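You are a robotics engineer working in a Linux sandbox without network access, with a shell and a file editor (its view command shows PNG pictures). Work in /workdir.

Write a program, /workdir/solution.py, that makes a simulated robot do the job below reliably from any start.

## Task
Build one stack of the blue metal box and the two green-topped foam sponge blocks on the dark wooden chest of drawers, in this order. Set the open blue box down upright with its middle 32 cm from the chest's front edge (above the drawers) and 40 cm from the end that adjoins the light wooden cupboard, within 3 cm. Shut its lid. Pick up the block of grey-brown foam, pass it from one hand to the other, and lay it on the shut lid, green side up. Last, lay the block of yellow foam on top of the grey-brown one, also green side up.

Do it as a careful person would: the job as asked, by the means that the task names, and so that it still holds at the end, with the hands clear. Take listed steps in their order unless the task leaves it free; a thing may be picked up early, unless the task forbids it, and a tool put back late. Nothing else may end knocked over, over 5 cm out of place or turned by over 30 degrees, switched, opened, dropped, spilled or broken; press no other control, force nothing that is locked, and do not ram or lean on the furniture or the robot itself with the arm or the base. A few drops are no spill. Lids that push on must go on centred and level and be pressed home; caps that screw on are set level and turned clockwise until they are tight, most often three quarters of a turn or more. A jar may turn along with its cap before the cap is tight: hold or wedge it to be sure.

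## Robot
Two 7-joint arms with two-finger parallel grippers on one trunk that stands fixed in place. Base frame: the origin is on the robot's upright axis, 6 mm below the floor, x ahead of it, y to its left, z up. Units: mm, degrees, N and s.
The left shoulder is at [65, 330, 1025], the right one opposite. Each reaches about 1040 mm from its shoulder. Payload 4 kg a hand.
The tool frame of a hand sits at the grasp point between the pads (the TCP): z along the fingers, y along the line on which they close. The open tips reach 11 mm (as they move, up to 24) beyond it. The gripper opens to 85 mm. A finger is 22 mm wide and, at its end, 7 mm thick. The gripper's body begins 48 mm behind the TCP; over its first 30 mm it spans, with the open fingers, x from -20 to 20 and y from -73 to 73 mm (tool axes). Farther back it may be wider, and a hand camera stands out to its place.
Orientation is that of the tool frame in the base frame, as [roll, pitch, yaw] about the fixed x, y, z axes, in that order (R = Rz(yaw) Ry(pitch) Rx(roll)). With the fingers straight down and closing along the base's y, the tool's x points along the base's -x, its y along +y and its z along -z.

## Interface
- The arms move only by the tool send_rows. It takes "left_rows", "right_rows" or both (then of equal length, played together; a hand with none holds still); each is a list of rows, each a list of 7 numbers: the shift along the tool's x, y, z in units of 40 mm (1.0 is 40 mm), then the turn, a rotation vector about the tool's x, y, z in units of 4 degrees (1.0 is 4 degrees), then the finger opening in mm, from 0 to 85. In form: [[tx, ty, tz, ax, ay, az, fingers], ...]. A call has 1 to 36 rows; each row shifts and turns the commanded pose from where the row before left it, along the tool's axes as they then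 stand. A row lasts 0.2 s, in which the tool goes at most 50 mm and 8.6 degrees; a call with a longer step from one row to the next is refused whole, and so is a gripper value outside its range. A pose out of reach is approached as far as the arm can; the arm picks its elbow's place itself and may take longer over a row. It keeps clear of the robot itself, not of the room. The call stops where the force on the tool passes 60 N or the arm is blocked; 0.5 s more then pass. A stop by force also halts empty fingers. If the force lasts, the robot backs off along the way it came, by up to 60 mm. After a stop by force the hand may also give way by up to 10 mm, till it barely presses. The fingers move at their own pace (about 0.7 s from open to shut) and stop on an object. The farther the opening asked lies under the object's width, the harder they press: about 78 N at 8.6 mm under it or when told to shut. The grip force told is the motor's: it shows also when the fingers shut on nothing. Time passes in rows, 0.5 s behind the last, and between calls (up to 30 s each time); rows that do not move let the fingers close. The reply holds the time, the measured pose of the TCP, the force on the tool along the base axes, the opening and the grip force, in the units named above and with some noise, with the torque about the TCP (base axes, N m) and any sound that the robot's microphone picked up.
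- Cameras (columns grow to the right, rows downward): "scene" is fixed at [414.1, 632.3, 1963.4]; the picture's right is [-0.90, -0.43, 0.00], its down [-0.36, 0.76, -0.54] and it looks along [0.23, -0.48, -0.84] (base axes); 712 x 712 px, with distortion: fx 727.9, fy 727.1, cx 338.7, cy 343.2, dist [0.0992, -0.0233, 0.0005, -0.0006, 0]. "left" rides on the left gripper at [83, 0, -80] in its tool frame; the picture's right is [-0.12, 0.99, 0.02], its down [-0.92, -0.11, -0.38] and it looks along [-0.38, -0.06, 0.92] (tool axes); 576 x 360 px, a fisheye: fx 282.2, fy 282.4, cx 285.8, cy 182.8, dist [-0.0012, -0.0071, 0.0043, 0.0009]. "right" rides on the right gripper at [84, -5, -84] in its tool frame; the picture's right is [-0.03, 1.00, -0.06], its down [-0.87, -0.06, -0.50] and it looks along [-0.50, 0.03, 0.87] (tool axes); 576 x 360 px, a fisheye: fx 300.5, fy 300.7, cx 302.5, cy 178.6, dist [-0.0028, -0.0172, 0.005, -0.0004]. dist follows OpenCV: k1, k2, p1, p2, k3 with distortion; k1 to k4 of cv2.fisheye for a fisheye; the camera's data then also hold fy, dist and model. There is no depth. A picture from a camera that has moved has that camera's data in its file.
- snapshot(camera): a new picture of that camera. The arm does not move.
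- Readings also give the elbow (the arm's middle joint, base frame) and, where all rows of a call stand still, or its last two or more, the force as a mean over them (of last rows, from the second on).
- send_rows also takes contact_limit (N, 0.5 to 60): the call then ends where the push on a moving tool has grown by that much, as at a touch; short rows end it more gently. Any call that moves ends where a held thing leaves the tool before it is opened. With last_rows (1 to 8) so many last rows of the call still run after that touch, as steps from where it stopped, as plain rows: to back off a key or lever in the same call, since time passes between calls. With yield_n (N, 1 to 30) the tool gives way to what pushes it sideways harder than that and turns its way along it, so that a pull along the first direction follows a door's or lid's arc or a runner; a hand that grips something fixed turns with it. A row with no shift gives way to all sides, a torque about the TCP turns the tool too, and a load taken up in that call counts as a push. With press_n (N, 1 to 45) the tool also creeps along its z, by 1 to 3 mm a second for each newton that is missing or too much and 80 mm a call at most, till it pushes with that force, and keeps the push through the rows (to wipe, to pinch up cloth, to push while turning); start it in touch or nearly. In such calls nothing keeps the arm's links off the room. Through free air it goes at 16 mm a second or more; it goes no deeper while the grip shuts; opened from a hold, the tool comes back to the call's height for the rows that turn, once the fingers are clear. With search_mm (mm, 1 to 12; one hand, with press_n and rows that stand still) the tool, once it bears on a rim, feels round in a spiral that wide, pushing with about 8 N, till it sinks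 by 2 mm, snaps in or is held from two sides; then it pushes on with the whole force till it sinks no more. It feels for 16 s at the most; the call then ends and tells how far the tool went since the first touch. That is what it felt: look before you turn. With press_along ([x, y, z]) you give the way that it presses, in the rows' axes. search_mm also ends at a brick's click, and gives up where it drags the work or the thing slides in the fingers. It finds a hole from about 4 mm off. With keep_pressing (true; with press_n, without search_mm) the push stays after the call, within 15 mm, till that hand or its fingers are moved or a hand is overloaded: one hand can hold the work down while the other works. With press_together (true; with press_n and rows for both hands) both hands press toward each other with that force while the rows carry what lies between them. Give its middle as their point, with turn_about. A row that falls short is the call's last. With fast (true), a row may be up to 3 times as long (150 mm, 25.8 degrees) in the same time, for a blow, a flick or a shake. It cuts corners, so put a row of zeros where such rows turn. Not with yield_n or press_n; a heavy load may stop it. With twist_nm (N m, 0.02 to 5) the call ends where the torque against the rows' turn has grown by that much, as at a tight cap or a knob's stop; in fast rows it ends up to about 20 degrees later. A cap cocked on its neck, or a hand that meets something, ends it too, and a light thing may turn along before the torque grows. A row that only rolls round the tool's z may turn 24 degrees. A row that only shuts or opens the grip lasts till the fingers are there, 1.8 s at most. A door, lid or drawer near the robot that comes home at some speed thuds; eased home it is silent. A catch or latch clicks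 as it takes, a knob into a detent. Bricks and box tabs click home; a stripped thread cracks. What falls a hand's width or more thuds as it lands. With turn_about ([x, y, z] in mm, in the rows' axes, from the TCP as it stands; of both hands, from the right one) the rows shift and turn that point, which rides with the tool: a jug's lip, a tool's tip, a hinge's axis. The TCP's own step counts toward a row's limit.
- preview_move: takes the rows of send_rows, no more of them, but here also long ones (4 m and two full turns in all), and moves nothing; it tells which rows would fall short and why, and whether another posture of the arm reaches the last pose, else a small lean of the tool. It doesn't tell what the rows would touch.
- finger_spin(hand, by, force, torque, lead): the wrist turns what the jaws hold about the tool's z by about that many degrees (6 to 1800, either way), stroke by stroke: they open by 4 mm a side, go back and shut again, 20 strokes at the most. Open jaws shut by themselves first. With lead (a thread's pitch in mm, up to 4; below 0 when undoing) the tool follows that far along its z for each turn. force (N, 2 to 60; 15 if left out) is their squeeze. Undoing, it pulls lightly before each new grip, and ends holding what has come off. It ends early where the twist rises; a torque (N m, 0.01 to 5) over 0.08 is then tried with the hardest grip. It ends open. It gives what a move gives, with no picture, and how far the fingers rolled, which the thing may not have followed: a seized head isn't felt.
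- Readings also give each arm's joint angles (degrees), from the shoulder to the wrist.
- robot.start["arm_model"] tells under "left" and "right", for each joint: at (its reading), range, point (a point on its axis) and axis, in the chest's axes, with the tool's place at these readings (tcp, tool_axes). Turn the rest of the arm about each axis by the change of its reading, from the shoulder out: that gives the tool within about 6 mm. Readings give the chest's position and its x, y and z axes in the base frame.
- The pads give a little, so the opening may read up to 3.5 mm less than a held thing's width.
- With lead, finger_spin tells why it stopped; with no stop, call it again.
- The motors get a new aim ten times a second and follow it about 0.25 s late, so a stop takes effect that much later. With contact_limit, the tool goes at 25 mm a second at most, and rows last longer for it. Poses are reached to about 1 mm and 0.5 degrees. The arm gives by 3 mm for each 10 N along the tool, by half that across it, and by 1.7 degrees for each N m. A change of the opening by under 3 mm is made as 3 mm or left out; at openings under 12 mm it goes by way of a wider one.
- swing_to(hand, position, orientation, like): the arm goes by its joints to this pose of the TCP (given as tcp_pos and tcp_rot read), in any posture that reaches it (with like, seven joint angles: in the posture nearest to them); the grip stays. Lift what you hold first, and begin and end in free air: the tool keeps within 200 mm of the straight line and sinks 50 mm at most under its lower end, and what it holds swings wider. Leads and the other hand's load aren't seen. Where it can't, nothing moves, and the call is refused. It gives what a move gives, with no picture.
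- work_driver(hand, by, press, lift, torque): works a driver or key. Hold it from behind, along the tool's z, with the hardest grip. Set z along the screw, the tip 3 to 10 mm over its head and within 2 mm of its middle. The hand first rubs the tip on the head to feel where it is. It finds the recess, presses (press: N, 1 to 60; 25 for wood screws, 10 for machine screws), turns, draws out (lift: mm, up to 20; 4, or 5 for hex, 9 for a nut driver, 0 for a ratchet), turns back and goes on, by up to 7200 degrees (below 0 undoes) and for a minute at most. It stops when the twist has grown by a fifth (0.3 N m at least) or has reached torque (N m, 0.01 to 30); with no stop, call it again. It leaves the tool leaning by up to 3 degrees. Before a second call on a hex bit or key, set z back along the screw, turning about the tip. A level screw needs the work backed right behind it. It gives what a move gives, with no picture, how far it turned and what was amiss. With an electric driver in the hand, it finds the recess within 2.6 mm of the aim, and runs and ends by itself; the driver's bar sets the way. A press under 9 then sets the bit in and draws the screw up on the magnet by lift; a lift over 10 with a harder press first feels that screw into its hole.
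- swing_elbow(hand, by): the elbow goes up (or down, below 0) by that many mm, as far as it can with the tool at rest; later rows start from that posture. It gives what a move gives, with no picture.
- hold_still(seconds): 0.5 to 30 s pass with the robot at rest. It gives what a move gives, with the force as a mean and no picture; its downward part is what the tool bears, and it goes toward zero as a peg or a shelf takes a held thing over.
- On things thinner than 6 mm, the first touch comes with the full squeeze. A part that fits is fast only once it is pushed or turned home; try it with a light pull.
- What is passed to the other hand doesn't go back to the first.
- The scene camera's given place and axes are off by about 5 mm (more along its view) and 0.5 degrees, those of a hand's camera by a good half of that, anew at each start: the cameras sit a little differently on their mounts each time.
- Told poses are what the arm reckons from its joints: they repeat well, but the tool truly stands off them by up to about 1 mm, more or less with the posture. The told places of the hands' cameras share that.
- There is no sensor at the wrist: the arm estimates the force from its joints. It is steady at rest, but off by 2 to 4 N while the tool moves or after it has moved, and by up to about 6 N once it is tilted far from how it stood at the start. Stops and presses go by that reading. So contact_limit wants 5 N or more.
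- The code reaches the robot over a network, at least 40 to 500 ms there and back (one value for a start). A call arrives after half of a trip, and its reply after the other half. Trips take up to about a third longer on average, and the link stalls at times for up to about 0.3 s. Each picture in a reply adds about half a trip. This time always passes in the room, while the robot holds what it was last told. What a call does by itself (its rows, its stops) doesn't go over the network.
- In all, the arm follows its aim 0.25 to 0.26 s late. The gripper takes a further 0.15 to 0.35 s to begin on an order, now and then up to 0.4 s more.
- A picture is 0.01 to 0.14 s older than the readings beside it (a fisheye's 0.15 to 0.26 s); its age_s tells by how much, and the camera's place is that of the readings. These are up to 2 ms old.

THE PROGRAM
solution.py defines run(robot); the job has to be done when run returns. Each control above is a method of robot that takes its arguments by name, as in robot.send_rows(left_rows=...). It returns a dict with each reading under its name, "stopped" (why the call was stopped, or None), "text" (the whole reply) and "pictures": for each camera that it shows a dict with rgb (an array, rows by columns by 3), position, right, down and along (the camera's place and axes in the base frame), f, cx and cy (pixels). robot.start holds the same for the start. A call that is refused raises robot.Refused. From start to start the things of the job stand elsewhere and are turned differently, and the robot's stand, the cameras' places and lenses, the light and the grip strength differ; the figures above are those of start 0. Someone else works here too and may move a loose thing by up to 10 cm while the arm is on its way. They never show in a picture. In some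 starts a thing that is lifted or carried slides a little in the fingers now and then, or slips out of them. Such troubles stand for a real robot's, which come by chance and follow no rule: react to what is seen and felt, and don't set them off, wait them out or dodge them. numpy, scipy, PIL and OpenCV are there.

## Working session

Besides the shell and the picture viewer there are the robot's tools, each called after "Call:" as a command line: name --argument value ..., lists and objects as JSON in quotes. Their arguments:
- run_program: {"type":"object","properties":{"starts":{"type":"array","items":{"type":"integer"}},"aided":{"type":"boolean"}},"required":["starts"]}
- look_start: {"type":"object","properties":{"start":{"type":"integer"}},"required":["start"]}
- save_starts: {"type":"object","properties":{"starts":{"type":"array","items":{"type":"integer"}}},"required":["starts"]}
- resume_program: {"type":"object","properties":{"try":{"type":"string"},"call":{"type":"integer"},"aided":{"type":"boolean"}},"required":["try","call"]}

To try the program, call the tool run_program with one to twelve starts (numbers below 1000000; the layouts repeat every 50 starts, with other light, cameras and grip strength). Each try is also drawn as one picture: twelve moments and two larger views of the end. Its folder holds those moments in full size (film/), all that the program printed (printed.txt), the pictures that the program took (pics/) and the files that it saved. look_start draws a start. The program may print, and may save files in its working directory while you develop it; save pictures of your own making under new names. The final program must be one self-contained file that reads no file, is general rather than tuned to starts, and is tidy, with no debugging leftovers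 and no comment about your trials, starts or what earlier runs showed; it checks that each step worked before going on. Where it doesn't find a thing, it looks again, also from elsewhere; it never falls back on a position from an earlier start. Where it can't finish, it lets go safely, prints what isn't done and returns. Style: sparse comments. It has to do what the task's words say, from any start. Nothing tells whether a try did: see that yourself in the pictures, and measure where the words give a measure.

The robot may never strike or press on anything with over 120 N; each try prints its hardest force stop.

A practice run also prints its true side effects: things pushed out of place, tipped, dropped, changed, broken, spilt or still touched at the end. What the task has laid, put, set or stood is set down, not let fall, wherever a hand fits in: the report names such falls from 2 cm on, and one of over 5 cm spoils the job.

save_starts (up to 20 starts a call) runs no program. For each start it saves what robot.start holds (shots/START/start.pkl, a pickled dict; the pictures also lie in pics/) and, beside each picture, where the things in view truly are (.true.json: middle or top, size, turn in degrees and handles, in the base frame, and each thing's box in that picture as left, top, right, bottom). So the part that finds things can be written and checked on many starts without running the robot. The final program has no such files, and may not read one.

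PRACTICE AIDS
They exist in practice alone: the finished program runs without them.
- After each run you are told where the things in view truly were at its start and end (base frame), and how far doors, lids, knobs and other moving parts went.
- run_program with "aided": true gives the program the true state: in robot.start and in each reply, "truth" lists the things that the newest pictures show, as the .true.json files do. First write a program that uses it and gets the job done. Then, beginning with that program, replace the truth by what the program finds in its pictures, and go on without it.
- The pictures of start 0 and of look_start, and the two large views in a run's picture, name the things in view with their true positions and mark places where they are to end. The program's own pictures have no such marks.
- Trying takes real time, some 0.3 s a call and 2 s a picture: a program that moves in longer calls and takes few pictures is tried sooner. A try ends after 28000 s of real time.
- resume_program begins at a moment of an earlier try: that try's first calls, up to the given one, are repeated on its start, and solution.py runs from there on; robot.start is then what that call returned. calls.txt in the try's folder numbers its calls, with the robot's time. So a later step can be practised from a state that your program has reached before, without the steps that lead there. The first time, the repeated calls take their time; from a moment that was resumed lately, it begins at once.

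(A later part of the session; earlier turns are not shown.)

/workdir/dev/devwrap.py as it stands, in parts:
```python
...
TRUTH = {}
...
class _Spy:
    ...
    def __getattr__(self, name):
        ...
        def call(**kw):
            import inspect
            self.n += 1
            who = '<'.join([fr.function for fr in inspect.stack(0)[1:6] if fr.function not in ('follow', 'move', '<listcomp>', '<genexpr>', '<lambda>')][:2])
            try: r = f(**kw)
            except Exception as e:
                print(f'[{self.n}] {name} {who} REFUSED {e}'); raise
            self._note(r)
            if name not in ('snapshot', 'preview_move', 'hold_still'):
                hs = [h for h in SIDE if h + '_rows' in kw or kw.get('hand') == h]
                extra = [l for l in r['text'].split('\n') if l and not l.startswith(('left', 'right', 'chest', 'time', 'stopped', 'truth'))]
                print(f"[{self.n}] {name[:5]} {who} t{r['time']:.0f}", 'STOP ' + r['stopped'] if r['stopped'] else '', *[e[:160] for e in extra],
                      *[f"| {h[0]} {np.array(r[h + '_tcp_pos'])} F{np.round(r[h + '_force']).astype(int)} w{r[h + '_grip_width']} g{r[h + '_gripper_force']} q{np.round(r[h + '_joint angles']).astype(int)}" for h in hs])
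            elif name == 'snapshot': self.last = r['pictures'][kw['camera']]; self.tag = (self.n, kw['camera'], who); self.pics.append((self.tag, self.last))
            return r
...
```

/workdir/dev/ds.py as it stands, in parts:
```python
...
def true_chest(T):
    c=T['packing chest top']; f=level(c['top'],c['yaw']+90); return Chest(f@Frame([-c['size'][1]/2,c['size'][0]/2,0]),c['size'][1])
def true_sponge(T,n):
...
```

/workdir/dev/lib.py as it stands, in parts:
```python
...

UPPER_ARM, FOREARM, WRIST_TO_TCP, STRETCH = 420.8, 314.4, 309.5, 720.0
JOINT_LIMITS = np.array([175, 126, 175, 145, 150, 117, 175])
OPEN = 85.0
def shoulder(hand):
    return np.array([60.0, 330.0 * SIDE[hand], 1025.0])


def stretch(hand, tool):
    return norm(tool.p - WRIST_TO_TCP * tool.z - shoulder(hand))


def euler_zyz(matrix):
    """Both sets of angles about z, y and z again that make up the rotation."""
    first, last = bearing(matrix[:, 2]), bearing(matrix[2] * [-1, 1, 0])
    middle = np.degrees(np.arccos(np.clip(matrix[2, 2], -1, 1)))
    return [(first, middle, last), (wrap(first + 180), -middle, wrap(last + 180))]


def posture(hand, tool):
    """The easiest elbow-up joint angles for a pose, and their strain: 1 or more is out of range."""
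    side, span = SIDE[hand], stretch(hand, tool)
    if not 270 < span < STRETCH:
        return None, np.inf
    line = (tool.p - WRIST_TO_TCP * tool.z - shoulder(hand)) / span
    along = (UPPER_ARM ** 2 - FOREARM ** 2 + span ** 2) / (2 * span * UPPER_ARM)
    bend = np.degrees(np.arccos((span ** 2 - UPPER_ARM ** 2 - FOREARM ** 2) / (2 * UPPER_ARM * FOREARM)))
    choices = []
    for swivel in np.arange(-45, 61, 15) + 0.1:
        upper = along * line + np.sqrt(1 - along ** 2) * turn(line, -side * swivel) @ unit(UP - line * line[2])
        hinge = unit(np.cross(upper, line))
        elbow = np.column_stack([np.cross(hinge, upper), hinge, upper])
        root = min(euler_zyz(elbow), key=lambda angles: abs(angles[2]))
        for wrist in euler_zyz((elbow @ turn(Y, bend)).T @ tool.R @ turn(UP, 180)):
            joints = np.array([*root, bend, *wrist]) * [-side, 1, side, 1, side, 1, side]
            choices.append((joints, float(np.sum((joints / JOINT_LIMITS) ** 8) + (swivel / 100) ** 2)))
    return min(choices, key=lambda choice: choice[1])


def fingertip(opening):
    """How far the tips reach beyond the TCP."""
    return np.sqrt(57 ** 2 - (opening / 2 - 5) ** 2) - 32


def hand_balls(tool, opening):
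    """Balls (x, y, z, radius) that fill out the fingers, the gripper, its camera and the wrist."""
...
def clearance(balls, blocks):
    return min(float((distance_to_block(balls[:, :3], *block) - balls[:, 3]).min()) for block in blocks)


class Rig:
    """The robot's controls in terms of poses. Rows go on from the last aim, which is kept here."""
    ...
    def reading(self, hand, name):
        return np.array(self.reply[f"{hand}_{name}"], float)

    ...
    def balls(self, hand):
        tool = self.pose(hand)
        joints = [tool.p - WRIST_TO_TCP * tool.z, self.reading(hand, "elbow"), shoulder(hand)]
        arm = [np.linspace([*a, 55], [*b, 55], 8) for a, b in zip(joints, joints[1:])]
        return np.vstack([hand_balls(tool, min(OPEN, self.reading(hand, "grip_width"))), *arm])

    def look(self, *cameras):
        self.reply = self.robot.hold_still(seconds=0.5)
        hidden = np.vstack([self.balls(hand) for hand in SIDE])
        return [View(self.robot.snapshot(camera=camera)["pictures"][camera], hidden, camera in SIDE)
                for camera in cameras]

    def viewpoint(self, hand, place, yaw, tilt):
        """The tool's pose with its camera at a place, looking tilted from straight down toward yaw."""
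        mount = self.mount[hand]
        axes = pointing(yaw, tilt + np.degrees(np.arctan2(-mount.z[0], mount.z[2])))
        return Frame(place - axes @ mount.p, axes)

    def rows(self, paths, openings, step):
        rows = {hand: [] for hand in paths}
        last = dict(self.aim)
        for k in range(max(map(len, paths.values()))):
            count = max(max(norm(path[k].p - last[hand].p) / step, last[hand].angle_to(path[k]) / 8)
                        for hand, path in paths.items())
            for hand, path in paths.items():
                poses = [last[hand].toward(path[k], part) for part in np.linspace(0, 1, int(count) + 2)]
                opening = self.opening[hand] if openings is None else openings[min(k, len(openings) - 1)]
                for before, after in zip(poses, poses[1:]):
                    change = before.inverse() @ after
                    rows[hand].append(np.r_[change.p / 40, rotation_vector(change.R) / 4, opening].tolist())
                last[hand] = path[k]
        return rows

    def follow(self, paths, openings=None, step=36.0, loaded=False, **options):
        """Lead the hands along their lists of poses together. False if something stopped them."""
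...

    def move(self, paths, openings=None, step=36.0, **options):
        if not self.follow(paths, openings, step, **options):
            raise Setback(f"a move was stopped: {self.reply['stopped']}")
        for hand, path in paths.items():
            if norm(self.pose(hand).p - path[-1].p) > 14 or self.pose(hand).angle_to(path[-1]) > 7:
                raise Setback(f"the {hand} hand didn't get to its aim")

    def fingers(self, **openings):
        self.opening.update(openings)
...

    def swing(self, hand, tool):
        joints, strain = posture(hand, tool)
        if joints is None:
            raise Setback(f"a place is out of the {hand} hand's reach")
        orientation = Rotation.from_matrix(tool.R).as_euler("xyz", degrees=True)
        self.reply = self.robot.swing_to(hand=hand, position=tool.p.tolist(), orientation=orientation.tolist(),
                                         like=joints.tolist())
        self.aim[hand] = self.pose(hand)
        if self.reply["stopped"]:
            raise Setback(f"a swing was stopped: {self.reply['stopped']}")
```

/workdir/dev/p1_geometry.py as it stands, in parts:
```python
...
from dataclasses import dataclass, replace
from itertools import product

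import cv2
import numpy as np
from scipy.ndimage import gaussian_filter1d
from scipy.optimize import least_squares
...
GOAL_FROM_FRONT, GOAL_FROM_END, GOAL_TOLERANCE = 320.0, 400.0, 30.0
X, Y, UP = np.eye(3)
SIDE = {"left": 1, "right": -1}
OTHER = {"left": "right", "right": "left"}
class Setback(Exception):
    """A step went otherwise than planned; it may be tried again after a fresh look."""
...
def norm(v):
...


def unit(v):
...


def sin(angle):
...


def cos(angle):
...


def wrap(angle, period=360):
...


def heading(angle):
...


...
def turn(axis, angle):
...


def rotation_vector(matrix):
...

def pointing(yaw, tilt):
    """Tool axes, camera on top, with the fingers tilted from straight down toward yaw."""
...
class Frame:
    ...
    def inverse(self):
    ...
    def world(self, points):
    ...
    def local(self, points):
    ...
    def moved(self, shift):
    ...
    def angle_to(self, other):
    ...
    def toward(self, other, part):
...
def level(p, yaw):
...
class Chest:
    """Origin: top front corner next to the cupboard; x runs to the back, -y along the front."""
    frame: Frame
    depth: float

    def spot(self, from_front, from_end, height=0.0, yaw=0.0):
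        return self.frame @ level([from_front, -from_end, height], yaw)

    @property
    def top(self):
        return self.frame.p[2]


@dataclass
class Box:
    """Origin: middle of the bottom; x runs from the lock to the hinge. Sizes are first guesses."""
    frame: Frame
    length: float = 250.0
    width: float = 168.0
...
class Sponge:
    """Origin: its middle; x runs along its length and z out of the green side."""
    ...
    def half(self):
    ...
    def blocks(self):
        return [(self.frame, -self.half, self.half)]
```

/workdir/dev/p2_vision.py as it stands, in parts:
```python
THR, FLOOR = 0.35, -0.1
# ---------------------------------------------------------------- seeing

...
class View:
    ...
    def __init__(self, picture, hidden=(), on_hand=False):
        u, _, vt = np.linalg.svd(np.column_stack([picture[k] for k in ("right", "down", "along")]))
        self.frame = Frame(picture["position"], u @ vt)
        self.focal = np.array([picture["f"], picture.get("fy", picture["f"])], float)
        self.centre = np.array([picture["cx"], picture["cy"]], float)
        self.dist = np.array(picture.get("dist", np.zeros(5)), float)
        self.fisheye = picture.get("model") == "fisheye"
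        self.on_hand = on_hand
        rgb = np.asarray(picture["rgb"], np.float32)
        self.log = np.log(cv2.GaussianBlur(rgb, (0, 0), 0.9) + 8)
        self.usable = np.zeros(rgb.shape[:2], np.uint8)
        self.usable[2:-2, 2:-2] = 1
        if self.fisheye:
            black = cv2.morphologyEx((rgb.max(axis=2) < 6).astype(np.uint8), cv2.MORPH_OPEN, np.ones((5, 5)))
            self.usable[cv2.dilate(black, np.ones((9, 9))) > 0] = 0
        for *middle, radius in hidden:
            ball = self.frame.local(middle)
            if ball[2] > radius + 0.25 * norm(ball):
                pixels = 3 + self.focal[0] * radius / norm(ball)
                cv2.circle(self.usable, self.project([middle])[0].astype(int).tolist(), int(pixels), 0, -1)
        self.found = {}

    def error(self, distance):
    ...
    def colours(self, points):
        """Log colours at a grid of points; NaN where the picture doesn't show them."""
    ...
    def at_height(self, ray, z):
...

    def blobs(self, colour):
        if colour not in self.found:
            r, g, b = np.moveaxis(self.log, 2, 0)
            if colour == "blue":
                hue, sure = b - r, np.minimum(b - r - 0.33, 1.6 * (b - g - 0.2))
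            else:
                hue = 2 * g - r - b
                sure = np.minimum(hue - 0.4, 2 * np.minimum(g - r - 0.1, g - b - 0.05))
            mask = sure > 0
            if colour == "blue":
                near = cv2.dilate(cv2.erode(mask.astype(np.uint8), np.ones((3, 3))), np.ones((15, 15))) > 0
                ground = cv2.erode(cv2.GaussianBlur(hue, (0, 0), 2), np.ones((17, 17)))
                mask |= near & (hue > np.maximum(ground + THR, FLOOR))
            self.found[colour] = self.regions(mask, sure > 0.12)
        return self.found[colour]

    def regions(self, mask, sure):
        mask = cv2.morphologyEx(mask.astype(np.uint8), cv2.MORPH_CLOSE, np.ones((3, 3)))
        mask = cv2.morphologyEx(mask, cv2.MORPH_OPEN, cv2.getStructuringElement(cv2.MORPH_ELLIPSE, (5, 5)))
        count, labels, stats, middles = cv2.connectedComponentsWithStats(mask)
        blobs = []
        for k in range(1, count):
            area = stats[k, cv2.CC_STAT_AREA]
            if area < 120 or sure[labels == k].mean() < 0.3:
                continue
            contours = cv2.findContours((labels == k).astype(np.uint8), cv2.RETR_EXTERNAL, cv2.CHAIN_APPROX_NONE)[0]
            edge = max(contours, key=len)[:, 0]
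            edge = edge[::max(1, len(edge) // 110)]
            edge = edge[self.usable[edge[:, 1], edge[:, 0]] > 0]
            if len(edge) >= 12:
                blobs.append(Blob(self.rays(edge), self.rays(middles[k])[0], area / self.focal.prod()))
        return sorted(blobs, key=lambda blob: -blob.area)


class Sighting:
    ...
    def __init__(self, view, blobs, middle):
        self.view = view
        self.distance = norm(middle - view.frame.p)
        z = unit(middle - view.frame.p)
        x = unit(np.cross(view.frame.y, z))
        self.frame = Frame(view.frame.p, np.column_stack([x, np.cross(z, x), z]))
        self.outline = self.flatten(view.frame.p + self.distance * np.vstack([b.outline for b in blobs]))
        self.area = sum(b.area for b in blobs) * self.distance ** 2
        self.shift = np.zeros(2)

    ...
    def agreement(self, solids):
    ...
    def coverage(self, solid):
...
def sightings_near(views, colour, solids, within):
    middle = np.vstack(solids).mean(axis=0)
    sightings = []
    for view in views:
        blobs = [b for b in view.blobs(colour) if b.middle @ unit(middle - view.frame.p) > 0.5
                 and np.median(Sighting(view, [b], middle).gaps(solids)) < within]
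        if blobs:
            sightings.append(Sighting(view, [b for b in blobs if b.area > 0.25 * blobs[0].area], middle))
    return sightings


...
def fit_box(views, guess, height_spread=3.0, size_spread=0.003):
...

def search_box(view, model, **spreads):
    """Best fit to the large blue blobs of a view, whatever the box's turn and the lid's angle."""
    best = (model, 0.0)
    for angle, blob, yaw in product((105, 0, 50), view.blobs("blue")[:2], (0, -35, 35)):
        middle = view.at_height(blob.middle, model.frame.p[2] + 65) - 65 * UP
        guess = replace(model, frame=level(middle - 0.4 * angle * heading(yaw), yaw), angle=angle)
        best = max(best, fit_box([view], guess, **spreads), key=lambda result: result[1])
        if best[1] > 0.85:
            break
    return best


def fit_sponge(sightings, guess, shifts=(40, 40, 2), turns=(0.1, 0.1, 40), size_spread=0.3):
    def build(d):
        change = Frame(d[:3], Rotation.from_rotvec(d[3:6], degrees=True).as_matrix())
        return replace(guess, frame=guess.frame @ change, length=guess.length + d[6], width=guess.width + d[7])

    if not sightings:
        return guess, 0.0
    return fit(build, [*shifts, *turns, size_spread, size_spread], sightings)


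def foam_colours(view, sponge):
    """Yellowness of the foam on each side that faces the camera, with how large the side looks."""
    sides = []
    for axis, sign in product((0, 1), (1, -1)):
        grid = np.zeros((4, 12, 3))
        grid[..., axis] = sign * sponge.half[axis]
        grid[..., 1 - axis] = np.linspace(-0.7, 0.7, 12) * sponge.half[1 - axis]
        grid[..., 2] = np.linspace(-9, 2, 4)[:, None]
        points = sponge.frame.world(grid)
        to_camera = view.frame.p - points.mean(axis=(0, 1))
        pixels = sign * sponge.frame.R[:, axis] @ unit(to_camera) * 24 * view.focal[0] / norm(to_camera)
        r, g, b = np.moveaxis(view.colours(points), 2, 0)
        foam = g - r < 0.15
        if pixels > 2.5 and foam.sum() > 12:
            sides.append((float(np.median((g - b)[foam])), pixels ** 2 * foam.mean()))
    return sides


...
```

```bash
cd /workdir && python3 - <<'E'
s=open('/workdir/dev/p2_vision.py').read()
s=s.replace('THR, FLOOR = 0.35, -0.1\n','')
a=s.index('    def blobs(self, colour):'); b=s.index('    def regions(self')
s=s[:a]+'''    @cached_property
    def blue(self):
        r, g, b = np.moveaxis(self.log, 2, 0)
        strength = np.minimum(b - r - 0.33, 1.6 * (b - g - 0.2))
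        # The outer walls mirror the wood, so they are only a little bluer than their surroundings.
        near = cv2.dilate(cv2.erode(strength, np.ones((3, 3))), np.ones((15, 15))) > 0
        ground = cv2.erode(cv2.GaussianBlur(b - r, (0, 0), 2), np.ones((17, 17)))
        return self.regions((strength > 0) | near & (b - r > np.maximum(ground + 0.33, -0.1)), strength > 0.12)

    @cached_property
    def green(self):
        r, g, b = np.moveaxis(self.log, 2, 0)
        strength = np.min([g - r, g - b + 0.1, g - (r + b) / 2], axis=0)
        return self.regions(strength > 0.11, strength > 0.17)

'''+s[b:]
s=s.replace("        self.found = {}\n","")
s=s.replace("view.blobs(colour) if b.middle","getattr(view, colour) if b.middle")
a=s.index('def search_box('); b=s.index('def fit_sponge(')
s=s[:a]+'''def search_box(views, model, **spreads):
    """Best fit to the large blue blobs, whatever the box's turn and the lid's angle."""
    best = (model, 0.0)
    blobs = [(view, blob) for rank in (0, 1) for view in views for blob in view.blue[rank:rank + 1]]
    for yaw, angle, (view, blob) in product((model.frame.yaw, -35, 35), (model.angle, 0, 105, 50), blobs):
        middle = view.at_height(blob.middle, model.frame.p[2] + 65) - 65 * UP
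        if blob.area * norm(middle - view.frame.p) ** 2 > 0.3 * model.length * model.width:
            guess = replace(model, frame=level(middle - 0.4 * angle * heading(yaw), yaw), angle=angle)
            best = max(best, fit_box(views, guess, **spreads), key=lambda result: result[1])
        if best[1] > 0.85:
            break
    return best


'''+s[b:]
a=s.index('def foam_colours(')
s=s[:a]+'''def yellowness(sightings, sponge):
    """How much more green than blue the foam on the visible sides is; None if no side shows."""
    values, weights = [], []
    for sighting, axis, sign in product(sightings, (0, 1), (1, -1)):
        view, grid = sighting.view, np.zeros((4, 12, 3))
        grid[..., axis] = sign * sponge.half[axis]
        grid[..., 1 - axis] = np.linspace(-0.7, 0.7, 12) * sponge.half[1 - axis]
        grid[..., 2] = np.linspace(-9, 2, 4)[:, None]
        points = sponge.frame.world(grid) - sighting.frame.R[:, :2] @ sighting.shift
        to_camera = view.frame.p - points.mean(axis=(0, 1))
        pixels = sign * sponge.frame.R[:, axis] @ unit(to_camera) * 24 * view.focal[0] / norm(to_camera)
        r, g, b = np.moveaxis(view.colours(points), 2, 0)
        foam = (g - r < 0.15) & (b - r < 0.15)
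        if pixels > 2.5 and foam.sum() > 12:
            values.append(np.median((g - b)[foam]))
            weights.append(pixels ** 2 * foam.mean())
    return float(np.average(values, weights=weights)) if values else None


def search_sponges(views, heights):
    """Sponges lying green side up on one of the heights, each with its sightings."""
    candidates = []
    for view, z in product(views, heights):
        for blob in view.green[:5]:
            outline = np.array([view.at_height(ray, z + 30) for ray in blob.outline])
            (x, y), (a, b), yaw = cv2.minAreaRect(outline[:, :2].astype(np.float32))
            if not (55 < max(a, b) < 135 and min(a, b) > 35):
                continue
            guess = Sponge(level([x, y, z + 16], yaw if a > b else yaw + 90))
            sightings = sightings_near(views, "green", guess.solids(), 12)
            sponge, _ = fit_sponge(sightings, guess, (40, 40, 3), (3, 3, 40), 1)
            solids = sponge.solids()
            merit = sum(s.agreement(solids) * min(1, s.coverage(solids[0]) + 0.1)
                        - 0.05 * (norm(s.shift) / s.view.error(s.distance)) ** 2 for s in sightings)
            candidates.append((merit - 0.02 * abs(sponge.frame.p[2] - z - 16), sponge, sightings))
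    found, used = [], set()
    for merit, sponge, sightings in sorted(candidates, key=lambda candidate: -candidate[0]):
        blobs = {id(blob) for sighting in sightings for blob in sighting.blobs}
        if merit > 0.6 and not blobs & used:
            found.append((sponge, sightings))
            used |= blobs
    return found


def steepest_rise(views, frame, across, along, mix, enough):
    """Where along the frame's x a mix of the log colours rises most, on lines along its y."""
    a, b = np.meshgrid(across, along, indexing="ij")
    points = frame.world(np.stack([a, b, 0 * a], axis=-1))
    slopes = gaussian_filter1d(np.hstack([view.colours(points) @ mix for view in views]), 1.5, axis=0, order=1)
    rise = np.nansum(np.tanh(slopes / enough), axis=1) / (np.isfinite(slopes).sum(axis=1) + 0.2 * len(along))
    return float(rise.max()), float(across[rise.argmax()])


def find_chest(views, top):
    """The chest's edges, from views down on it; the first is taken above its cupboard end."""
    redness, lightness = np.array([1.0, -1.0, 0.0]), np.ones(3) / 3
    foot = np.array([*views[0].frame.p[:2], top])
    across, along, yaw = np.arange(-260.0, 60), np.arange(-720.0, -50, 8), 0.0
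    for turns in (np.arange(-16, 16.1, 0.5), np.arange(-0.5, 0.6, 0.1)):
        rise, offset, yaw = max((*steepest_rise(views, level(foot, angle), across, along, redness, 0.03), angle)
                                for angle in yaw + turns)
    if rise < 0.2:
        raise Setback("the chest's front edge doesn't show")
    front = level(foot + offset * heading(yaw), yaw)

    sideways, along = front @ level([0, 0, 0], 90), np.arange(-300.0, -25, 4)
    rise, cupboard = steepest_rise(views[:1], sideways, np.arange(-200.0, 200), along, lightness, 0.15)
    if rise < 0.25:
        raise Setback("the cupboard's edge doesn't show")
    _, end = steepest_rise(views[:1], sideways, cupboard + np.arange(-40.0, -8), along, -redness, 0.03)
    return Chest(front.moved(end * front.y))


'''
s=s.replace('''        self.view = view
        self.distance''','''        self.view, self.blobs = view, blobs
        self.distance''')
open('/workdir/dev/p2_vision.py','w').write(s)

s=open('/workdir/dev/p1_geometry.py').read()
s=s.replace("from itertools import product\n","from functools import cached_property\nfrom itertools import product\n")
s=s.replace("from scipy.ndimage import gaussian_filter1d","from scipy.ndimage import gaussian_filter1d, maximum_filter1d")
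s=s.replace('''    frame: Frame
    depth: float

''','''    frame: Frame

''')
s=s.replace('''        return self.frame.p[2]

''','''        return self.frame.p[2]

    def blocks(self):
        """Room left to the wall, the fan in the far corner and the things on the cupboard."""
        return [(self.frame, [480, -1500, 0], [900, 900, 900]), (self.frame, [230, -1100, 0], [600, -640, 410]),
                (self.frame, [20, 40, 0], [600, 900, 250])]

''',1)
s=s.replace('''        return [(self.frame, -self.half, self.half)]
''','''        return [(self.frame, -self.half, self.half)]

    def balls(self):
        radius = self.thickness / 2
        middles = list(product(*(np.linspace(-1, 1, 3) * (size - radius + 3) for size in self.half[:2]), [0]))
        return np.column_stack([self.frame.world(middles), np.full(len(middles), radius)])

''')
open('/workdir/dev/p1_geometry.py','w').write(s)

s=open('/workdir/dev/p3_rig.py').read()
a=s.index('def posture('); b=s.index('def fingertip(')
s=s[:a]+'''def postures(hand, tool):
    """Strain and joint angles of the easiest elbow-up posture, for either bend of the wrist."""
    side, span = SIDE[hand], stretch(hand, tool)
    best = [(np.inf, None)] * 2
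    if not FOLDED < span < STRETCHED:
        return best
    line = (tool.p - WRIST_TO_TCP * tool.z - shoulder(hand)) / span
    along = (UPPER_ARM ** 2 - FOREARM ** 2 + span ** 2) / (2 * span * UPPER_ARM)
    bend = np.degrees(np.arccos((span ** 2 - UPPER_ARM ** 2 - FOREARM ** 2) / (2 * UPPER_ARM * FOREARM)))
    for swivel in np.arange(-30, 46, 15) + 0.1:
        upper = along * line + np.sqrt(1 - along ** 2) * turn(line, -side * swivel) @ unit(UP - line * line[2])
        hinge = unit(np.cross(upper, line))
        elbow = np.column_stack([np.cross(hinge, upper), hinge, upper])
        root = min(euler_zyz(elbow), key=lambda angles: abs(angles[2]))
        for k, wrist in enumerate(euler_zyz((elbow @ turn(Y, bend)).T @ tool.R @ turn(UP, 180))):
            joints = np.array([*root, bend, *wrist]) * [-side, 1, side, 1, side, 1, side]
            strain = np.sum((joints / JOINT_LIMITS) ** 8) + (swivel / 100) ** 2 + 0.3 * (span / STRETCHED) ** 30
            if strain < best[k][0]:
                best[k] = (float(strain), joints)
    return best


def posture(hand, tools):
    """Worst strain over the poses (1 or more is out of range), and the joint angles to begin with."""
    bends = zip(*(postures(hand, tool) for tool in tools))
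    return min(((max(strain for strain, _ in bend), bend[0][1]) for bend in bends), key=lambda choice: choice[0])


'''+s[b:]
s=s.replace('UPPER_ARM, FOREARM, WRIST_TO_TCP, STRETCH = 420.8, 314.4, 309.5, 720.0','UPPER_ARM, FOREARM, WRIST_TO_TCP = 420.8, 314.4, 309.5\nFOLDED, STRETCHED = 270.0, 720.0')
s=s.replace('''    def swing(self, hand, tool):
        joints, strain = posture(hand, tool)
        if joints is None:''','''    def swing(self, hand, tool, later=()):
        """Go by the joints to a pose in free air, in a posture that also suits the later poses."""
        _, joints = posture(hand, [tool, *later])
        if joints is None:''')
s=s.replace('''    def move(self, paths,''','''    def require_reach(self, paths):
        rows = self.rows(paths, None, 400, 90)
        reply = self.robot.preview_move(**{f"{hand}_rows": rows[hand] for hand in rows})
        if "would fall short" in reply["text"]:
            raise Setback("the way planned is out of reach")

    def move(self, paths,''')
s=s.replace("def rows(self, paths, openings, step):","def rows(self, paths, openings, step, angle=8.0):").replace("angle_to(path[k]) / 8)","angle_to(path[k]) / angle)")
open('/workdir/dev/p3_rig.py','w').write(s)
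E
cat > dev/p4_job.py <<'E'
# ---------------------------------------------------------------- the job

WALL_JAWS, SPONGE_JAWS = 44.0, 44.0
HANDLE_HEIGHT = 7.5
TOUCH = 8.0


def wall_grip(box, hand, tilt, back):
    """Tool pose in the box's frame that takes the side wall, leaning with the wall's taper."""
    side = SIDE[hand]
    under_rim = min(11, 85 * cos(tilt) - 55 * sin(tilt) - 10) if back > -15 else 9 - 0.3 * (tilt - 45)
    place = [back, side * (box.length / 2 - 3), box.height - under_rim]
    return Frame(place, turn(X, -side * 6.5) @ pointing(0, tilt))


def sponge_grip(tilt, from_middle):
    """Tool pose in the sponge's frame, across its -x end. Below 0 the camera faces away from it."""
    axes = pointing(0, tilt) if tilt >= 0 else pointing(180, tilt)
    return Frame([-from_middle, 0, 12], axes)


def lid_poses(box, hand, skew):
    """Gives pose(angle, pitch, opening, depth, gap) of a hand whose jaws close vertically.

    The lid's rim lies depth behind the fingertips and gap above the lower pad."""
    side = SIDE[hand]

    def pose(angle, pitch, opening, depth, gap):
        yaw = -side * skew * np.interp(angle, [35, 70], [0, 1])
        axes = box.frame.R @ turn(Y, pitch) @ pointing(yaw, 90) @ turn(UP, -90 * side)
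        rim = box.lid(angle).world([-box.width - 2, 65 * side, 0])
        return Frame(rim - axes @ [0, side * (gap - opening / 2), fingertip(opening) - depth], axes)

    return pose


class Job:
    def __init__(self, robot):
        self.rig = Rig(robot)
        self.troubles = (Setback, robot.Refused)
        self.chest = None
        self.box = None
        self.sponges = {}
        self.lid_pressed = False
        self.receiver = None
        self.held = {}
        self.setbacks = 0

    # -------- getting about

    def rest(self, hand):
        side = SIDE[hand]
        spot = self.chest.spot(-150, 385 - 225 * side, 500) if self.chest else level([380, 230 * side, 1360], 0)
        return self.rig.viewpoint(hand, spot.p, spot.yaw, 26)

    def gate(self, hand, tool):
        """A pose high up in front of everything, from which the hand comes straight to its work."""
        x, y, _ = self.chest.frame.local(tool.p)
        gates = (Frame(self.chest.frame.world([min(x, 90), y, z]), tool.R) for z in range(290, 600, 30))
        return next((gate for gate in gates if stretch(hand, gate) > FOLDED + 60), tool)

    def approach(self, paths):
        """Bring the hands to the first of their poses, once all of them are known to be in reach."""
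        for hand, path in paths.items():
            self.rig.swing(hand, self.gate(hand, path[0]), path)
        self.rig.require_reach(paths)
        self.rig.move({hand: path[:1] for hand, path in paths.items()})

    def withdraw(self, hand):
        tool, rest = self.rig.pose(hand), self.rest(hand)
        if norm(tool.p - rest.p) < 5 and tool.angle_to(rest) < 3:
            return
        if self.chest and tool.p[2] < self.chest.top + 260:
            clear = tool.moved(40 * UP - 25 * tool.z)
            self.rig.follow({hand: [clear, self.gate(hand, clear)]})
        self.rig.swing(hand, rest)

    def obstacles(self, *but):
        things = {"box": self.box, "room": self.chest, **self.sponges}
        return [block for name, thing in things.items() if name not in but for block in thing.blocks()]

    # -------- looking

    def survey(self):
        for hand in sorted(SIDE, key=lambda h: SIDE[h] * self.rig.pose(h).p[1], reverse=True):
            self.withdraw(hand)
        self.rig.fingers(left=OPEN, right=OPEN)
        views = self.rig.look("left", "right")
        if self.chest is None:
            self.find_box(views)
            views += self.measure_chest()
        for further in (lambda: [], lambda: self.rig.look("scene"), lambda: self.look_down(-150, 230, 5)):
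            views += further()
            try:
                self.find_box(views)
                return self.find_sponges(views)
            except Setback as setback:
                missing = setback
        raise missing

    def look_down(self, ahead, aside, tilt, middle=0.0):
        frame = self.chest.spot(280, 330, 420) if self.chest else Frame(self.box.frame.p + 410 * UP)
        self.rig.move({hand: [self.rig.viewpoint(hand, frame.world([ahead, middle + aside * side, 0]), 0, tilt)]
                       for hand, side in SIDE.items()})
        return self.rig.look("left", "right")

    def measure_chest(self):
        shift = 25 * (self.setbacks % 3)
        views = self.look_down(shift - 150, 230, 20, -65)
        box, score = fit_box(views, self.box, height_spread=30, size_spread=0.03)
        if score < 0.65:
            raise Setback("the box doesn't show well")
        edge_views = self.look_down(shift - 150, 230, -14, -65)
        self.box, self.chest = box, find_chest(edge_views, box.frame.p[2])
        return views + edge_views

    def find_box(self, views):
        if self.chest is None:
            model = Box(level(shoulder("left") - 160 * UP, 0))
            box, score = search_box(views, model, height_spread=60, size_spread=0.02)
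        else:
            model = replace(self.box, frame=level([*self.box.frame.p[:2], self.chest.top], self.box.frame.yaw))
            box, score = fit_box(views, model, height_spread=1)
            if score < 0.75:
                box, score = max((box, score), search_box(views, model, height_spread=1), key=lambda r: r[1])
        print("box", score, box.angle)
        if score < 0.6:
            raise Setback("the box isn't found")
        self.box = box

    def find_sponges(self, views):
        lid = self.box.shut_height + 5
        heights = [0, 32] + ([lid, lid + 32] if self.box.angle < 20 else [])
        found = []
        for sponge, sightings in search_sponges(views, self.chest.top + np.array(heights)):
            colour = yellowness(sightings, sponge)
            print("sponge", self.chest.frame.local(sponge.frame.p), colour, len(sightings))
            if colour is not None:
                found.append((colour, sponge, sightings))
        if len(found) == 1 and self.height_over_base(found[0][1]) > 20:
            _, upper, sightings = found[0]
            lower = replace(upper, frame=upper.frame.moved(-upper.thickness * upper.frame.z))
            found.append((0.7 - found[0][0], lower, sightings))
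        found = sorted(found[:2], key=lambda item: item[0])
        if len(found) < 2 or found[1][0] - found[0][0] < 0.1:
            raise Setback("the two sponges aren't found")
        self.sponges = {"grey": found[0][1], "yellow": found[1][1]}

    def height_over_base(self, sponge):
        x, y, z = self.box.frame.local(sponge.frame.p)
        on_lid = self.box.angle < 20 and abs(x) < self.box.width / 2 and abs(y) < self.box.length / 2
        return z - sponge.thickness / 2 - on_lid * (self.box.shut_height + 5)

    def box_error(self):
        return norm((self.box.frame.p - self.chest.spot(GOAL_FROM_FRONT, GOAL_FROM_END).p)[:2])

    def undone(self):
        """The steps that remain according to the last survey, each with its words."""
        steps = [(self.place_box, "the box isn't at its place"), (self.shut_lid, "the lid isn't shut"),
                 (self.lay_grey, "the grey-brown sponge isn't passed over and laid on the lid"),
                 (self.lay_yellow, "the yellow sponge isn't laid on the grey-brown one")]
        if not self.sponges:
            return steps
        grey, yellow = (self.box.frame.local(self.sponges[name].frame.p) for name in ("grey", "yellow"))
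        done = [self.box_error() < (13 if self.box.angle > 90 else GOAL_TOLERANCE - 8),
                self.lid_pressed and self.box.angle < 20,
                self.receiver and norm(grey[:2]) < 50 and abs(grey[2] - self.box.shut_height - 21) < 15,
                norm((yellow - grey)[:2]) < 20 and abs(yellow[2] - grey[2] - 32) < 15]
        return [step for step, is_done in zip(steps, done) if not is_done]

    # -------- the box

    def plan_wall_grip(self, hand, frames):
        options = []
        for tilt, back in product((35, 40, 45, 50, 55, 60), (30, 10, -20, -40)):
            grip = wall_grip(self.box, hand, tilt, back)
            if tilt <= 45 or back < -15:
                strain, _ = posture(hand, [frame @ grip for frame in frames])
                options.append((strain + abs(tilt - 43) / 100 + (30 - back) / 250, strain, grip))
        _, strain, grip = min(options, key=lambda option: option[0])
        return grip if strain < 1 else None

    def place_box(self):
        rig, goal = self.rig, self.chest.spot(GOAL_FROM_FRONT, GOAL_FROM_END)
        grips = {hand: self.plan_wall_grip(hand, [self.box.frame, goal.moved(45 * UP)]) for hand in SIDE}
        if not all(grips.values()):
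            raise Setback("the box is out of reach")

        def holding(*frames):
            return {hand: [frame @ grip for frame in frames] for hand, grip in grips.items()}

        hover = Frame([-35, 0, 65])
        rig.fingers(**dict.fromkeys(grips, WALL_JAWS))
        self.approach(holding(self.box.frame @ hover, self.box.frame, goal))
        box, score = fit_box(rig.look(*grips), self.box, height_spread=1)
        print("hover", score, box.frame.p - self.box.frame.p, box.frame.yaw - self.box.frame.yaw)
        if score < 0.6 or norm(box.frame.p - self.box.frame.p) > 14 or box.frame.angle_to(self.box.frame) > 5:
            raise Setback("the box isn't where it was")
        start = box.frame.toward(self.box.frame, 0.4)
        rig.move(holding(start @ Frame([-10, 0, 42])))
        rig.move(holding(start), step=10, contact_limit=10)
        rig.fingers(**dict.fromkeys(grips, 0))
        try:
            if not all(1 < rig.reading(hand, "grip_width") < 8 for hand in grips):
                raise Setback("a wall of the box isn't between the fingers")
            swept = [block for part in np.linspace(0, 1, 12)
                     for block in replace(box, frame=start.toward(goal, part)).blocks()]
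            lift = UP * (20 if min(clearance(s.balls(), swept) for s in self.sponges.values()) > 8 else 46)
            rig.move(holding(start.moved(lift)), step=6, loaded=True)
            rig.move(holding(goal.moved(lift)), step=14, loaded=True)
            rig.move(holding(goal), step=4, loaded=True)
        except self.troubles:
            drop = {hand: (goal @ grip).p[2] - rig.aim[hand].p[2] for hand, grip in grips.items()}
            rig.follow({hand: [rig.aim[hand].moved(drop[hand] * UP)] for hand in grips}, step=4, contact_limit=20)
            raise
        finally:
            rig.fingers(**dict.fromkeys(grips, WALL_JAWS))
        self.box = replace(box, frame=goal)
        rig.move(holding(goal @ hover))

    def shut_lid(self):
        options = []
        for hand, skew in product(SIDE, (0, 6, 12, 18)):
            pose = lid_poses(self.box, hand, skew)
            strain, _ = posture(hand, [pose(self.box.angle, 10, 30, 16, 18), pose(0, 35, 70, -30, 0)])
            options.append((strain + skew / 100, hand, skew))
        _, hand, skew = min(options)
        if self.box.angle > 85:
            self.lower_lid(hand, skew)
        self.press_lid(hand)

    def lower_lid(self, hand, skew):
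        """Draw the lid past upright under the upper pad, then ease it down on the lower one."""
        rig, angle, pose = self.rig, self.box.angle, lid_poses(self.box, hand, skew)
        rig.fingers(**{hand: 30})
        self.approach({hand: [pose(angle, 10, 30, -70, 17), pose(angle, 10, 30, 14, 30), pose(60, 5, 60, 30, 0),
                              pose(0, 35, 70, -30, 0)]})
        box, score = fit_box(rig.look(hand, OTHER[hand]), self.box, height_spread=1)
        print("lid hover", score, box.frame.p - self.box.frame.p, box.angle - angle)
        if score < 0.6 or norm(box.frame.p - self.box.frame.p) > 12:
            raise Setback("the box isn't where it was")
        rig.move({hand: [pose(angle, 10, 30, -10, 17)]})
        rig.move({hand: [pose(angle, 10, 30, 14, 17)]}, step=6, contact_limit=TOUCH)
        if rig.follow({hand: [pose(angle, 10, 30, 14, 42)]}, step=2, contact_limit=6):
            rig.move({hand: [pose(angle, 10, 30, -70, 17)]})
            raise Setback("the lid's rim isn't felt")
        felt = rig.aim[hand].p - pose(angle, 10, 30, 14, 30).p
        print("felt", felt)
        angles = np.r_[[angle] * 4, np.linspace(angle, 71, 18)]
        rig.follow({hand: [pose(a, np.interp(a, [71, angle], [3, 10]), 30, 14, 30).moved(felt) for a in angles]},
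                   press_n=10, press_along=[0, -SIDE[hand], 0])
        pose = lid_poses(replace(self.box, frame=self.box.frame.moved(felt[2] * UP)), hand, skew)
        rig.follow({hand: [pose(71, 3, 30, 17, 13)]}, step=3)
        rig.fingers(**{hand: 66})
        rig.move({hand: [pose(60, 5, 66, 29, 0)]}, step=3)
        path = [pose(a, np.interp(a, [42, 60], [35, 5]), 66, np.interp(a, [8, 36, 45, 60], [11, 30, 32, 29]), 0)
                for a in np.linspace(58, 8, 26)]
        rig.move({hand: path})
        edge = pose(0, 35, 66, 0, 0).moved(10 * UP)
        rig.move({hand: [edge.moved(inside * self.box.frame.x) for inside in (8, -12)]}, step=1.6)
        self.box = replace(self.box, angle=0.0)

    def press_lid(self, hand):
        rig, box = self.rig, self.box
        edge = lid_poses(box, hand, 0)(0, 35, 66, 0, -7)
        top = edge.moved(box.lid_height * UP + 25 * box.frame.x)
        rig.move({hand: [top.moved(-10 * UP - 50 * box.frame.x), top.moved(16 * UP - 45 * box.frame.x),
                         top.moved(16 * UP)]})
        rig.follow({hand: [top.moved(-10 * UP)]}, step=2, contact_limit=TOUCH)
        gap = rig.pose(hand).p[2] - top.p[2]
        print("lid gap", gap)
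        rig.move({hand: [top.moved(25 * UP)]})
        if abs(gap) > 7:
            raise Setback("the lid isn't felt at its shut height")
        self.lid_pressed = True

    # -------- the sponges

    def cost(self, name, hand, grip, frames):
        """Strain of holding a sponge at each of the frames; infinite if the hand doesn't fit there."""
        tools = [frame @ grip for frame in frames]
        if not all(FOLDED < stretch(hand, tool) < STRETCHED - 6 for tool in tools):
            return np.inf
        room = min(clearance(hand_balls(tool, OPEN), self.obstacles(name)) for tool in tools)
        if room < 2:
            return np.inf
        strain, _ = posture(hand, tools)
        return strain + 0.3 * np.exp(-room / 8) if strain < 1 else np.inf

    def choose(self, name, hands, grips, targets):
        """The best (hand, grip, start, target) for moving a sponge; targets come with a penalty."""
        lying = self.sponges[name].frame
        options = []
        for hand, grip, end, (target, penalty) in product(hands, grips, (0, 180), targets):
            start = level(lying.p, lying.yaw + end)
            if abs(wrap(start.yaw) - wrap(target.yaw)) < 170:
                options.append((self.cost(name, hand, grip, [start, target]) + penalty, hand, grip, start, target))
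        options = sorted((option for option in options if option[0] < np.inf), key=lambda option: option[0])
        print("options", len(options), [round(o[0], 2) for o in options[:5]])
        return options[0][1:] if options else None

    def carry_path(self, name, grip, start, target):
        """Tool poses that take a sponge low over whatever lies between, to just above the target."""
        blocks = self.obstacles(name, "room")
        frames, heights = [start.toward(target, part) for part in np.linspace(0, 1, 9)], []
        for frame in frames:
            frame = level([*frame.p[:2], self.chest.top + 45], frame.yaw)
            while clearance(np.vstack([Sponge(frame).balls(), hand_balls(frame @ grip, SPONGE_JAWS)]), blocks) < 18:
                frame = frame.moved(8 * UP)
            heights.append(frame.p[2])
        heights[0], heights[-1] = max(heights[0], start.p[2] + 20), max(heights[-1], target.p[2] + 15)
        return [Frame([*frame.p[:2], z], frame.R) @ grip for frame, z in zip(frames, maximum_filter1d(heights, 3))]

    def check_hold(self, hand):
        if self.rig.reading(hand, "gripper_force") < 1.2:
            del self.held[hand]
            raise Setback(f"the {hand} hand doesn't hold the sponge")

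    def fetch(self, name, hand, grip, start, target):
        """Pick a sponge up after a last close look, and carry it to just above the target."""
        rig, tool = self.rig, start @ grip
        hover = tool.moved(90 * UP - 50 * tool.z)
        self.approach({hand: [hover, tool, *self.carry_path(name, grip, start, target), target @ grip]})
        known = replace(self.sponges[name], frame=start)
        sightings = sightings_near(rig.look(hand), "green", known.solids(), 15)
        seen, score = fit_sponge(sightings, known, turns=(3, 3, 40), size_spread=2)
        print("hover", score, seen.frame.p - start.p, seen.frame.angle_to(start))
        if score < 0.6 or norm(seen.frame.p - start.p) > 18 or seen.frame.angle_to(start) > 15:
            raise Setback(f"the {name} sponge isn't where it was")
        start = level([*seen.frame.p[:2], start.p[2]], seen.frame.yaw)
        tool = start @ grip
        rig.move({hand: [tool.moved(36 * UP - 8 * tool.z)]})
        rig.move({hand: [tool]}, step=10, contact_limit=10)
        rig.fingers(**{hand: SPONGE_JAWS})
        self.held[hand] = (name, grip)
        self.check_hold(hand)
        self.carry(hand, target)

    def carry(self, hand, target):
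        name, grip = self.held[hand]
        self.rig.move({hand: self.carry_path(name, grip, self.rig.pose(hand) @ grip.inverse(), target)}, step=22)
        self.check_hold(hand)

    def set_down(self, hand, target):
        name, grip = self.held[hand]
        tool = target @ grip
        self.rig.follow({hand: [tool]}, step=6, contact_limit=12)
        self.rig.fingers(**{hand: 80})
        del self.held[hand]
        self.sponges[name] = replace(self.sponges[name], frame=target)
        self.rig.move({hand: [tool.moved(40 * UP - 15 * tool.z)]}, step=12)

    def lay_grey(self):
        rig, giver, taker = self.rig, "right", "left"
        take = level([0, 0, 0], 180) @ sponge_grip(60, 25)
        meetings = []
        for from_front, from_end in product((70, 100), range(180, 541, 60)):
            spot = self.chest.spot(from_front, from_end, 60, 90)
            above_yellow = norm((spot.p - self.sponges["yellow"].frame.p)[:2]) < 120
            meetings.append((spot, self.cost("grey", taker, take, [spot]) + above_yellow + abs(spot.p[1]) / 1000))
        plan = self.choose("grey", [giver], [sponge_grip(tilt, 22) for tilt in (-20, 45, 55)], meetings)
        if plan is None:
            raise Setback("no grip of the grey-brown sponge is in reach")
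        _, give, _, meeting = plan
        self.fetch("grey", *plan)
        rig.move({giver: [meeting @ give]})

        tool = meeting @ take
        self.approach({taker: [tool.moved(30 * UP - 110 * tool.z)]})
        known = replace(self.sponges["grey"], frame=meeting)
        seen, score = fit_sponge(sightings_near(rig.look(taker, giver), "green", known.solids(), 15), known,
                                 (8, 2, 5), (2, 10, 3), 1)
        print("offered", score, meeting.local(seen.frame.p), rotation_vector(meeting.R.T @ seen.frame.R))
        self.check_hold(giver)
        rig.move({taker: [tool.moved(-55 * tool.z)]})
        rig.move({taker: [tool]}, step=10, contact_limit=10)
        rig.fingers(**{taker: SPONGE_JAWS})
        self.held[taker] = ("grey", sponge_grip(60, 25))
        self.check_hold(taker)
        rig.fingers(**{giver: OPEN})
        del self.held[giver]
        self.receiver = taker
        away = (meeting @ give).moved(-70 * (meeting @ give).z)
        rig.move({giver: [away, away.moved(110 * UP - 110 * meeting.x)]}, step=22)
        self.withdraw(giver)

        grip = self.held[taker][1]
        height = self.box.shut_height + HANDLE_HEIGHT + self.sponges["grey"].thickness / 2
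        targets = {yaw: self.box.frame @ level([-20, 0, height], yaw) for yaw in range(-45, 46, 5)}
        yaw = min(targets, key=lambda yaw: self.cost("grey", taker, grip, [targets[yaw]]) + abs(yaw) / 100)
        self.carry(taker, targets[yaw])
        rig.look(taker)
        self.set_down(taker, targets[yaw])

    def lay_yellow(self):
        grey = self.sponges["grey"]
        top = grey.frame.p + (grey.thickness + 3) * UP
        targets = [(level(top, wrap(grey.frame.yaw, 180) + skew), abs(skew) / 60) for skew in (0, -10, 10, -20, 20)]
        plan = self.choose("yellow", SIDE, [sponge_grip(tilt, 12) for tilt in (20, 30, 40, 50, 60)], targets)
        if plan is None:
            raise Setback("no grip of the yellow sponge is in reach")
        self.fetch("yellow", *plan)
        self.rig.look(plan[0])
        self.set_down(plan[0], plan[3])

    # -------- the whole

    def let_go(self):
        for hand in list(self.held):
            self.rig.fingers(**{hand: OPEN})
            del self.held[hand]

    def work(self):
        for _ in range(9):
            try:
                self.survey()
                steps = self.undone()
                if not steps:
                    return
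                steps[0][0]()
            except self.troubles as trouble:
                print(f"Setback: {trouble}")
                self.setbacks += 1
                self.let_go()
                if self.setbacks > 2:
                    return


def run(robot):
    job = Job(robot)
    job.work()
    words = [words for _, words in job.undone()]
    print("Not done: " + "; ".join(words) + "." if words else "Done: the stack stands at its place.")
E
cat >> dev/devwrap.py <<'E'

def _true_box():
    b = TRUTH['cash box']; return Box(level([*b['centre'][:2], b['foot_top_z'][0]], wrap(b['yaw'] + 90)), *b['size'], TRUTH['cash box lid']['now'])
if 'Job' in globals():
    _survey = Job.survey
    def _spy_survey(self):
        _survey(self)
        msg = f'survey: box err {self.box_error():.1f} angle {self.box.angle:.1f} left {len(self.undone())}'
        if 'cash box' in TRUTH and 'packing chest top' in TRUTH:
            tb = _true_box(); c = TRUTH['packing chest top']; tc = level(c['top'], c['yaw'] + 90) @ Frame([-c['size'][1] / 2, c['size'][0] / 2, 0])
            msg += f' | goal {tc.local(self.chest.spot(320, 400).p) - [320, -400, 0]} box {self.box.frame.p - tb.frame.p} true off {(tc.local(tb.frame.p) - [320, -400, 0])[:2]} lid {tb.angle}'
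            for n, k in (('grey', 'grimy old sponge'), ('yellow', 'sponge')):
                if k in TRUTH and n in self.sponges: msg += f" {n[0]} {np.round(self.sponges[n].frame.p - TRUTH[k]['centre']).astype(int)}"
        print(msg)
    Job.survey = _spy_survey
E
cat > dev/build.sh <<'E'
cd /workdir; cat dev/p1_geometry.py dev/p2_vision.py dev/p3_rig.py dev/p4_job.py > dev/lib.py; cat dev/lib.py dev/devwrap.py > solution.py; python3 -c "import solution" && wc -l dev/lib.py
E
sed -i "s/return Chest(f@Frame(\[-c\['size'\]\[1\]\/2,c\['size'\]\[0\]\/2,0\]),c\['size'\]\[1\])/return Chest(f@Frame([-c['size'][1]\/2,c['size'][0]\/2,0]))/" dev/ds.py
sed -i "s/'follow', 'move', '<listcomp>'/'follow', 'move', 'look', '_spy_look', 'swing', '<listcomp>'/; s/inspect.stack(0)\[1:6\]/inspect.stack(0)[1:8]/" dev/devwrap.py
sh dev/build.sh
```

```text
1077 dev/lib.py
```

Call:
run_program --starts '[1,3]' --aided true

```text
start 1: the program ran to its end; ended at 293 s after 127 calls; force stops 0; side effects: none; picture: runs/010_start1/film.png
truly, at the start (base frame, mm): cash box middle [728.0, 169.0, 878.0], turned -74.0 degrees; packing chest top top [778.0, -143.0, 852.0], turned -87.0 degrees; cash box lid middle [854.0, 206.0, 987.0], turned to 105.0 degrees (shut 0.0, open 105.0); grimy old sponge middle [571.0, -235.0, 868.0]; sponge middle [597.0, -14.0, 868.0]; small brass cash box key middle [629.0, 140.0, 884.0], turned 16.0 degrees; cash box lock middle [650.0, 149.0, 883.0], turned to -0.0 degrees (shut 0.0, open 90.0)
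truly, at the end (base frame, mm): cash box middle [832.0, -62.0, 878.0], turned -91.0 degrees; packing chest top top [778.0, -143.0, 852.0], turned -87.0 degrees; cash box lid middle [829.0, -62.0, 927.0], turned to -0.0 degrees (shut 0.0, open 105.0); grimy old sponge middle [811.0, -59.0, 954.0]; sponge middle [813.0, -59.0, 987.0]
truly, parts that move: cash box lid turns from 0 (shut) to 105 (open) degrees: 105 at the start, -0 to 105 on the way, -0 at the end; cash box lock turns from 0 (shut) to 90 (open) degrees: -0 at the start, -0 to -0 on the way, -0 at the end; desk fan vanes turns from 0 (shut) to 180 (open) degrees: 0 at the start, 0 to 0 on the way, 0 at the end; top left packing chest drawer slides from 0 (shut) to 413 (open) mm: 0 at the start, 0 to 0 on the way, 0 at the end; desk fan speed dial turns from 0 (shut) to 120 (open) degrees: 0 at the start, 0 to 0 on the way, 0 at the end; top right packing chest drawer slides from 0 (shut) to 413 (open) mm: 0 at the start, 0 to 0 on the way, 0 at the end; second right packing chest drawer slides from 0 (shut) to 413 (open) mm: 0 at the start, 0 to 0 on the way, 0 at the end; second left packing chest drawer slides from 0 (shut) to 413 (open) mm: 0 at the start, 0 to 0 on the way, 0 at the end
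Setback: the lid isn't felt at its shut height
Done: the stack stands at its place.

start 3: the program ran to its end; ended at 278 s after 116 calls; force stops 0; side effects: none; picture: runs/010_start3/film.png
truly, at the start (base frame, mm): cash box middle [806.0, 273.0, 889.0], turned -86.0 degrees; packing chest top top [848.0, -40.0, 863.0], turned -83.0 degrees; cash box lid middle [934.0, 283.0, 996.0], turned to 105.0 degrees (shut 0.0, open 105.0); grimy old sponge middle [683.0, -139.0, 879.0]; sponge middle [610.0, 359.0, 879.0]
truly, at the end (base frame, mm): cash box middle [902.0, 41.0, 889.0], turned -75.0 degrees; packing chest top top [848.0, -40.0, 863.0], turned -83.0 degrees; cash box lid middle [899.0, 41.0, 939.0], turned to -0.0 degrees (shut 0.0, open 105.0); grimy old sponge middle [876.0, 38.0, 967.0]; sponge middle [610.0, 359.0, 879.0]
truly, parts that move: cash box lid turns from 0 (shut) to 105 (open) degrees: 105 at the start, -0 to 105 on the way, -0 at the end; cash box lock turns from 0 (shut) to 90 (open) degrees: -0 at the start, -0 to -0 on the way, -0 at the end; desk fan vanes turns from 0 (shut) to 180 (open) degrees: 0 at the start, 0 to 0 on the way, 0 at the end; top left packing chest drawer slides from 0 (shut) to 413 (open) mm: 0 at the start, 0 to 0 on the way, 0 at the end; second left packing chest drawer slides from 0 (shut) to 413 (open) mm: 0 at the start, 0 to 0 on the way, 0 at the end; desk fan speed dial turns from 0 (shut) to 120 (open) degrees: 0 at the start, 0 to 0 on the way, 0 at the end; top right packing chest drawer slides from 0 (shut) to 413 (open) mm: 0 at the start, 0 to 0 on the way, 0 at the end; second right packing chest drawer slides from 0 (shut) to 413 (open) mm: 0 at the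 start, 0 to 0 on the way, 0 at the end
Setback: the right hand didn't get to its aim
Setback: a move was stopped: stopped in row 3 (right hand): the force on the tool changed by as much as was asked; the commanded pose now lies on the row's line, as far along as the tool got
Setback: it found no way there; nothing moved
Not done: the yellow sponge isn't laid on the grey-brown one.
```

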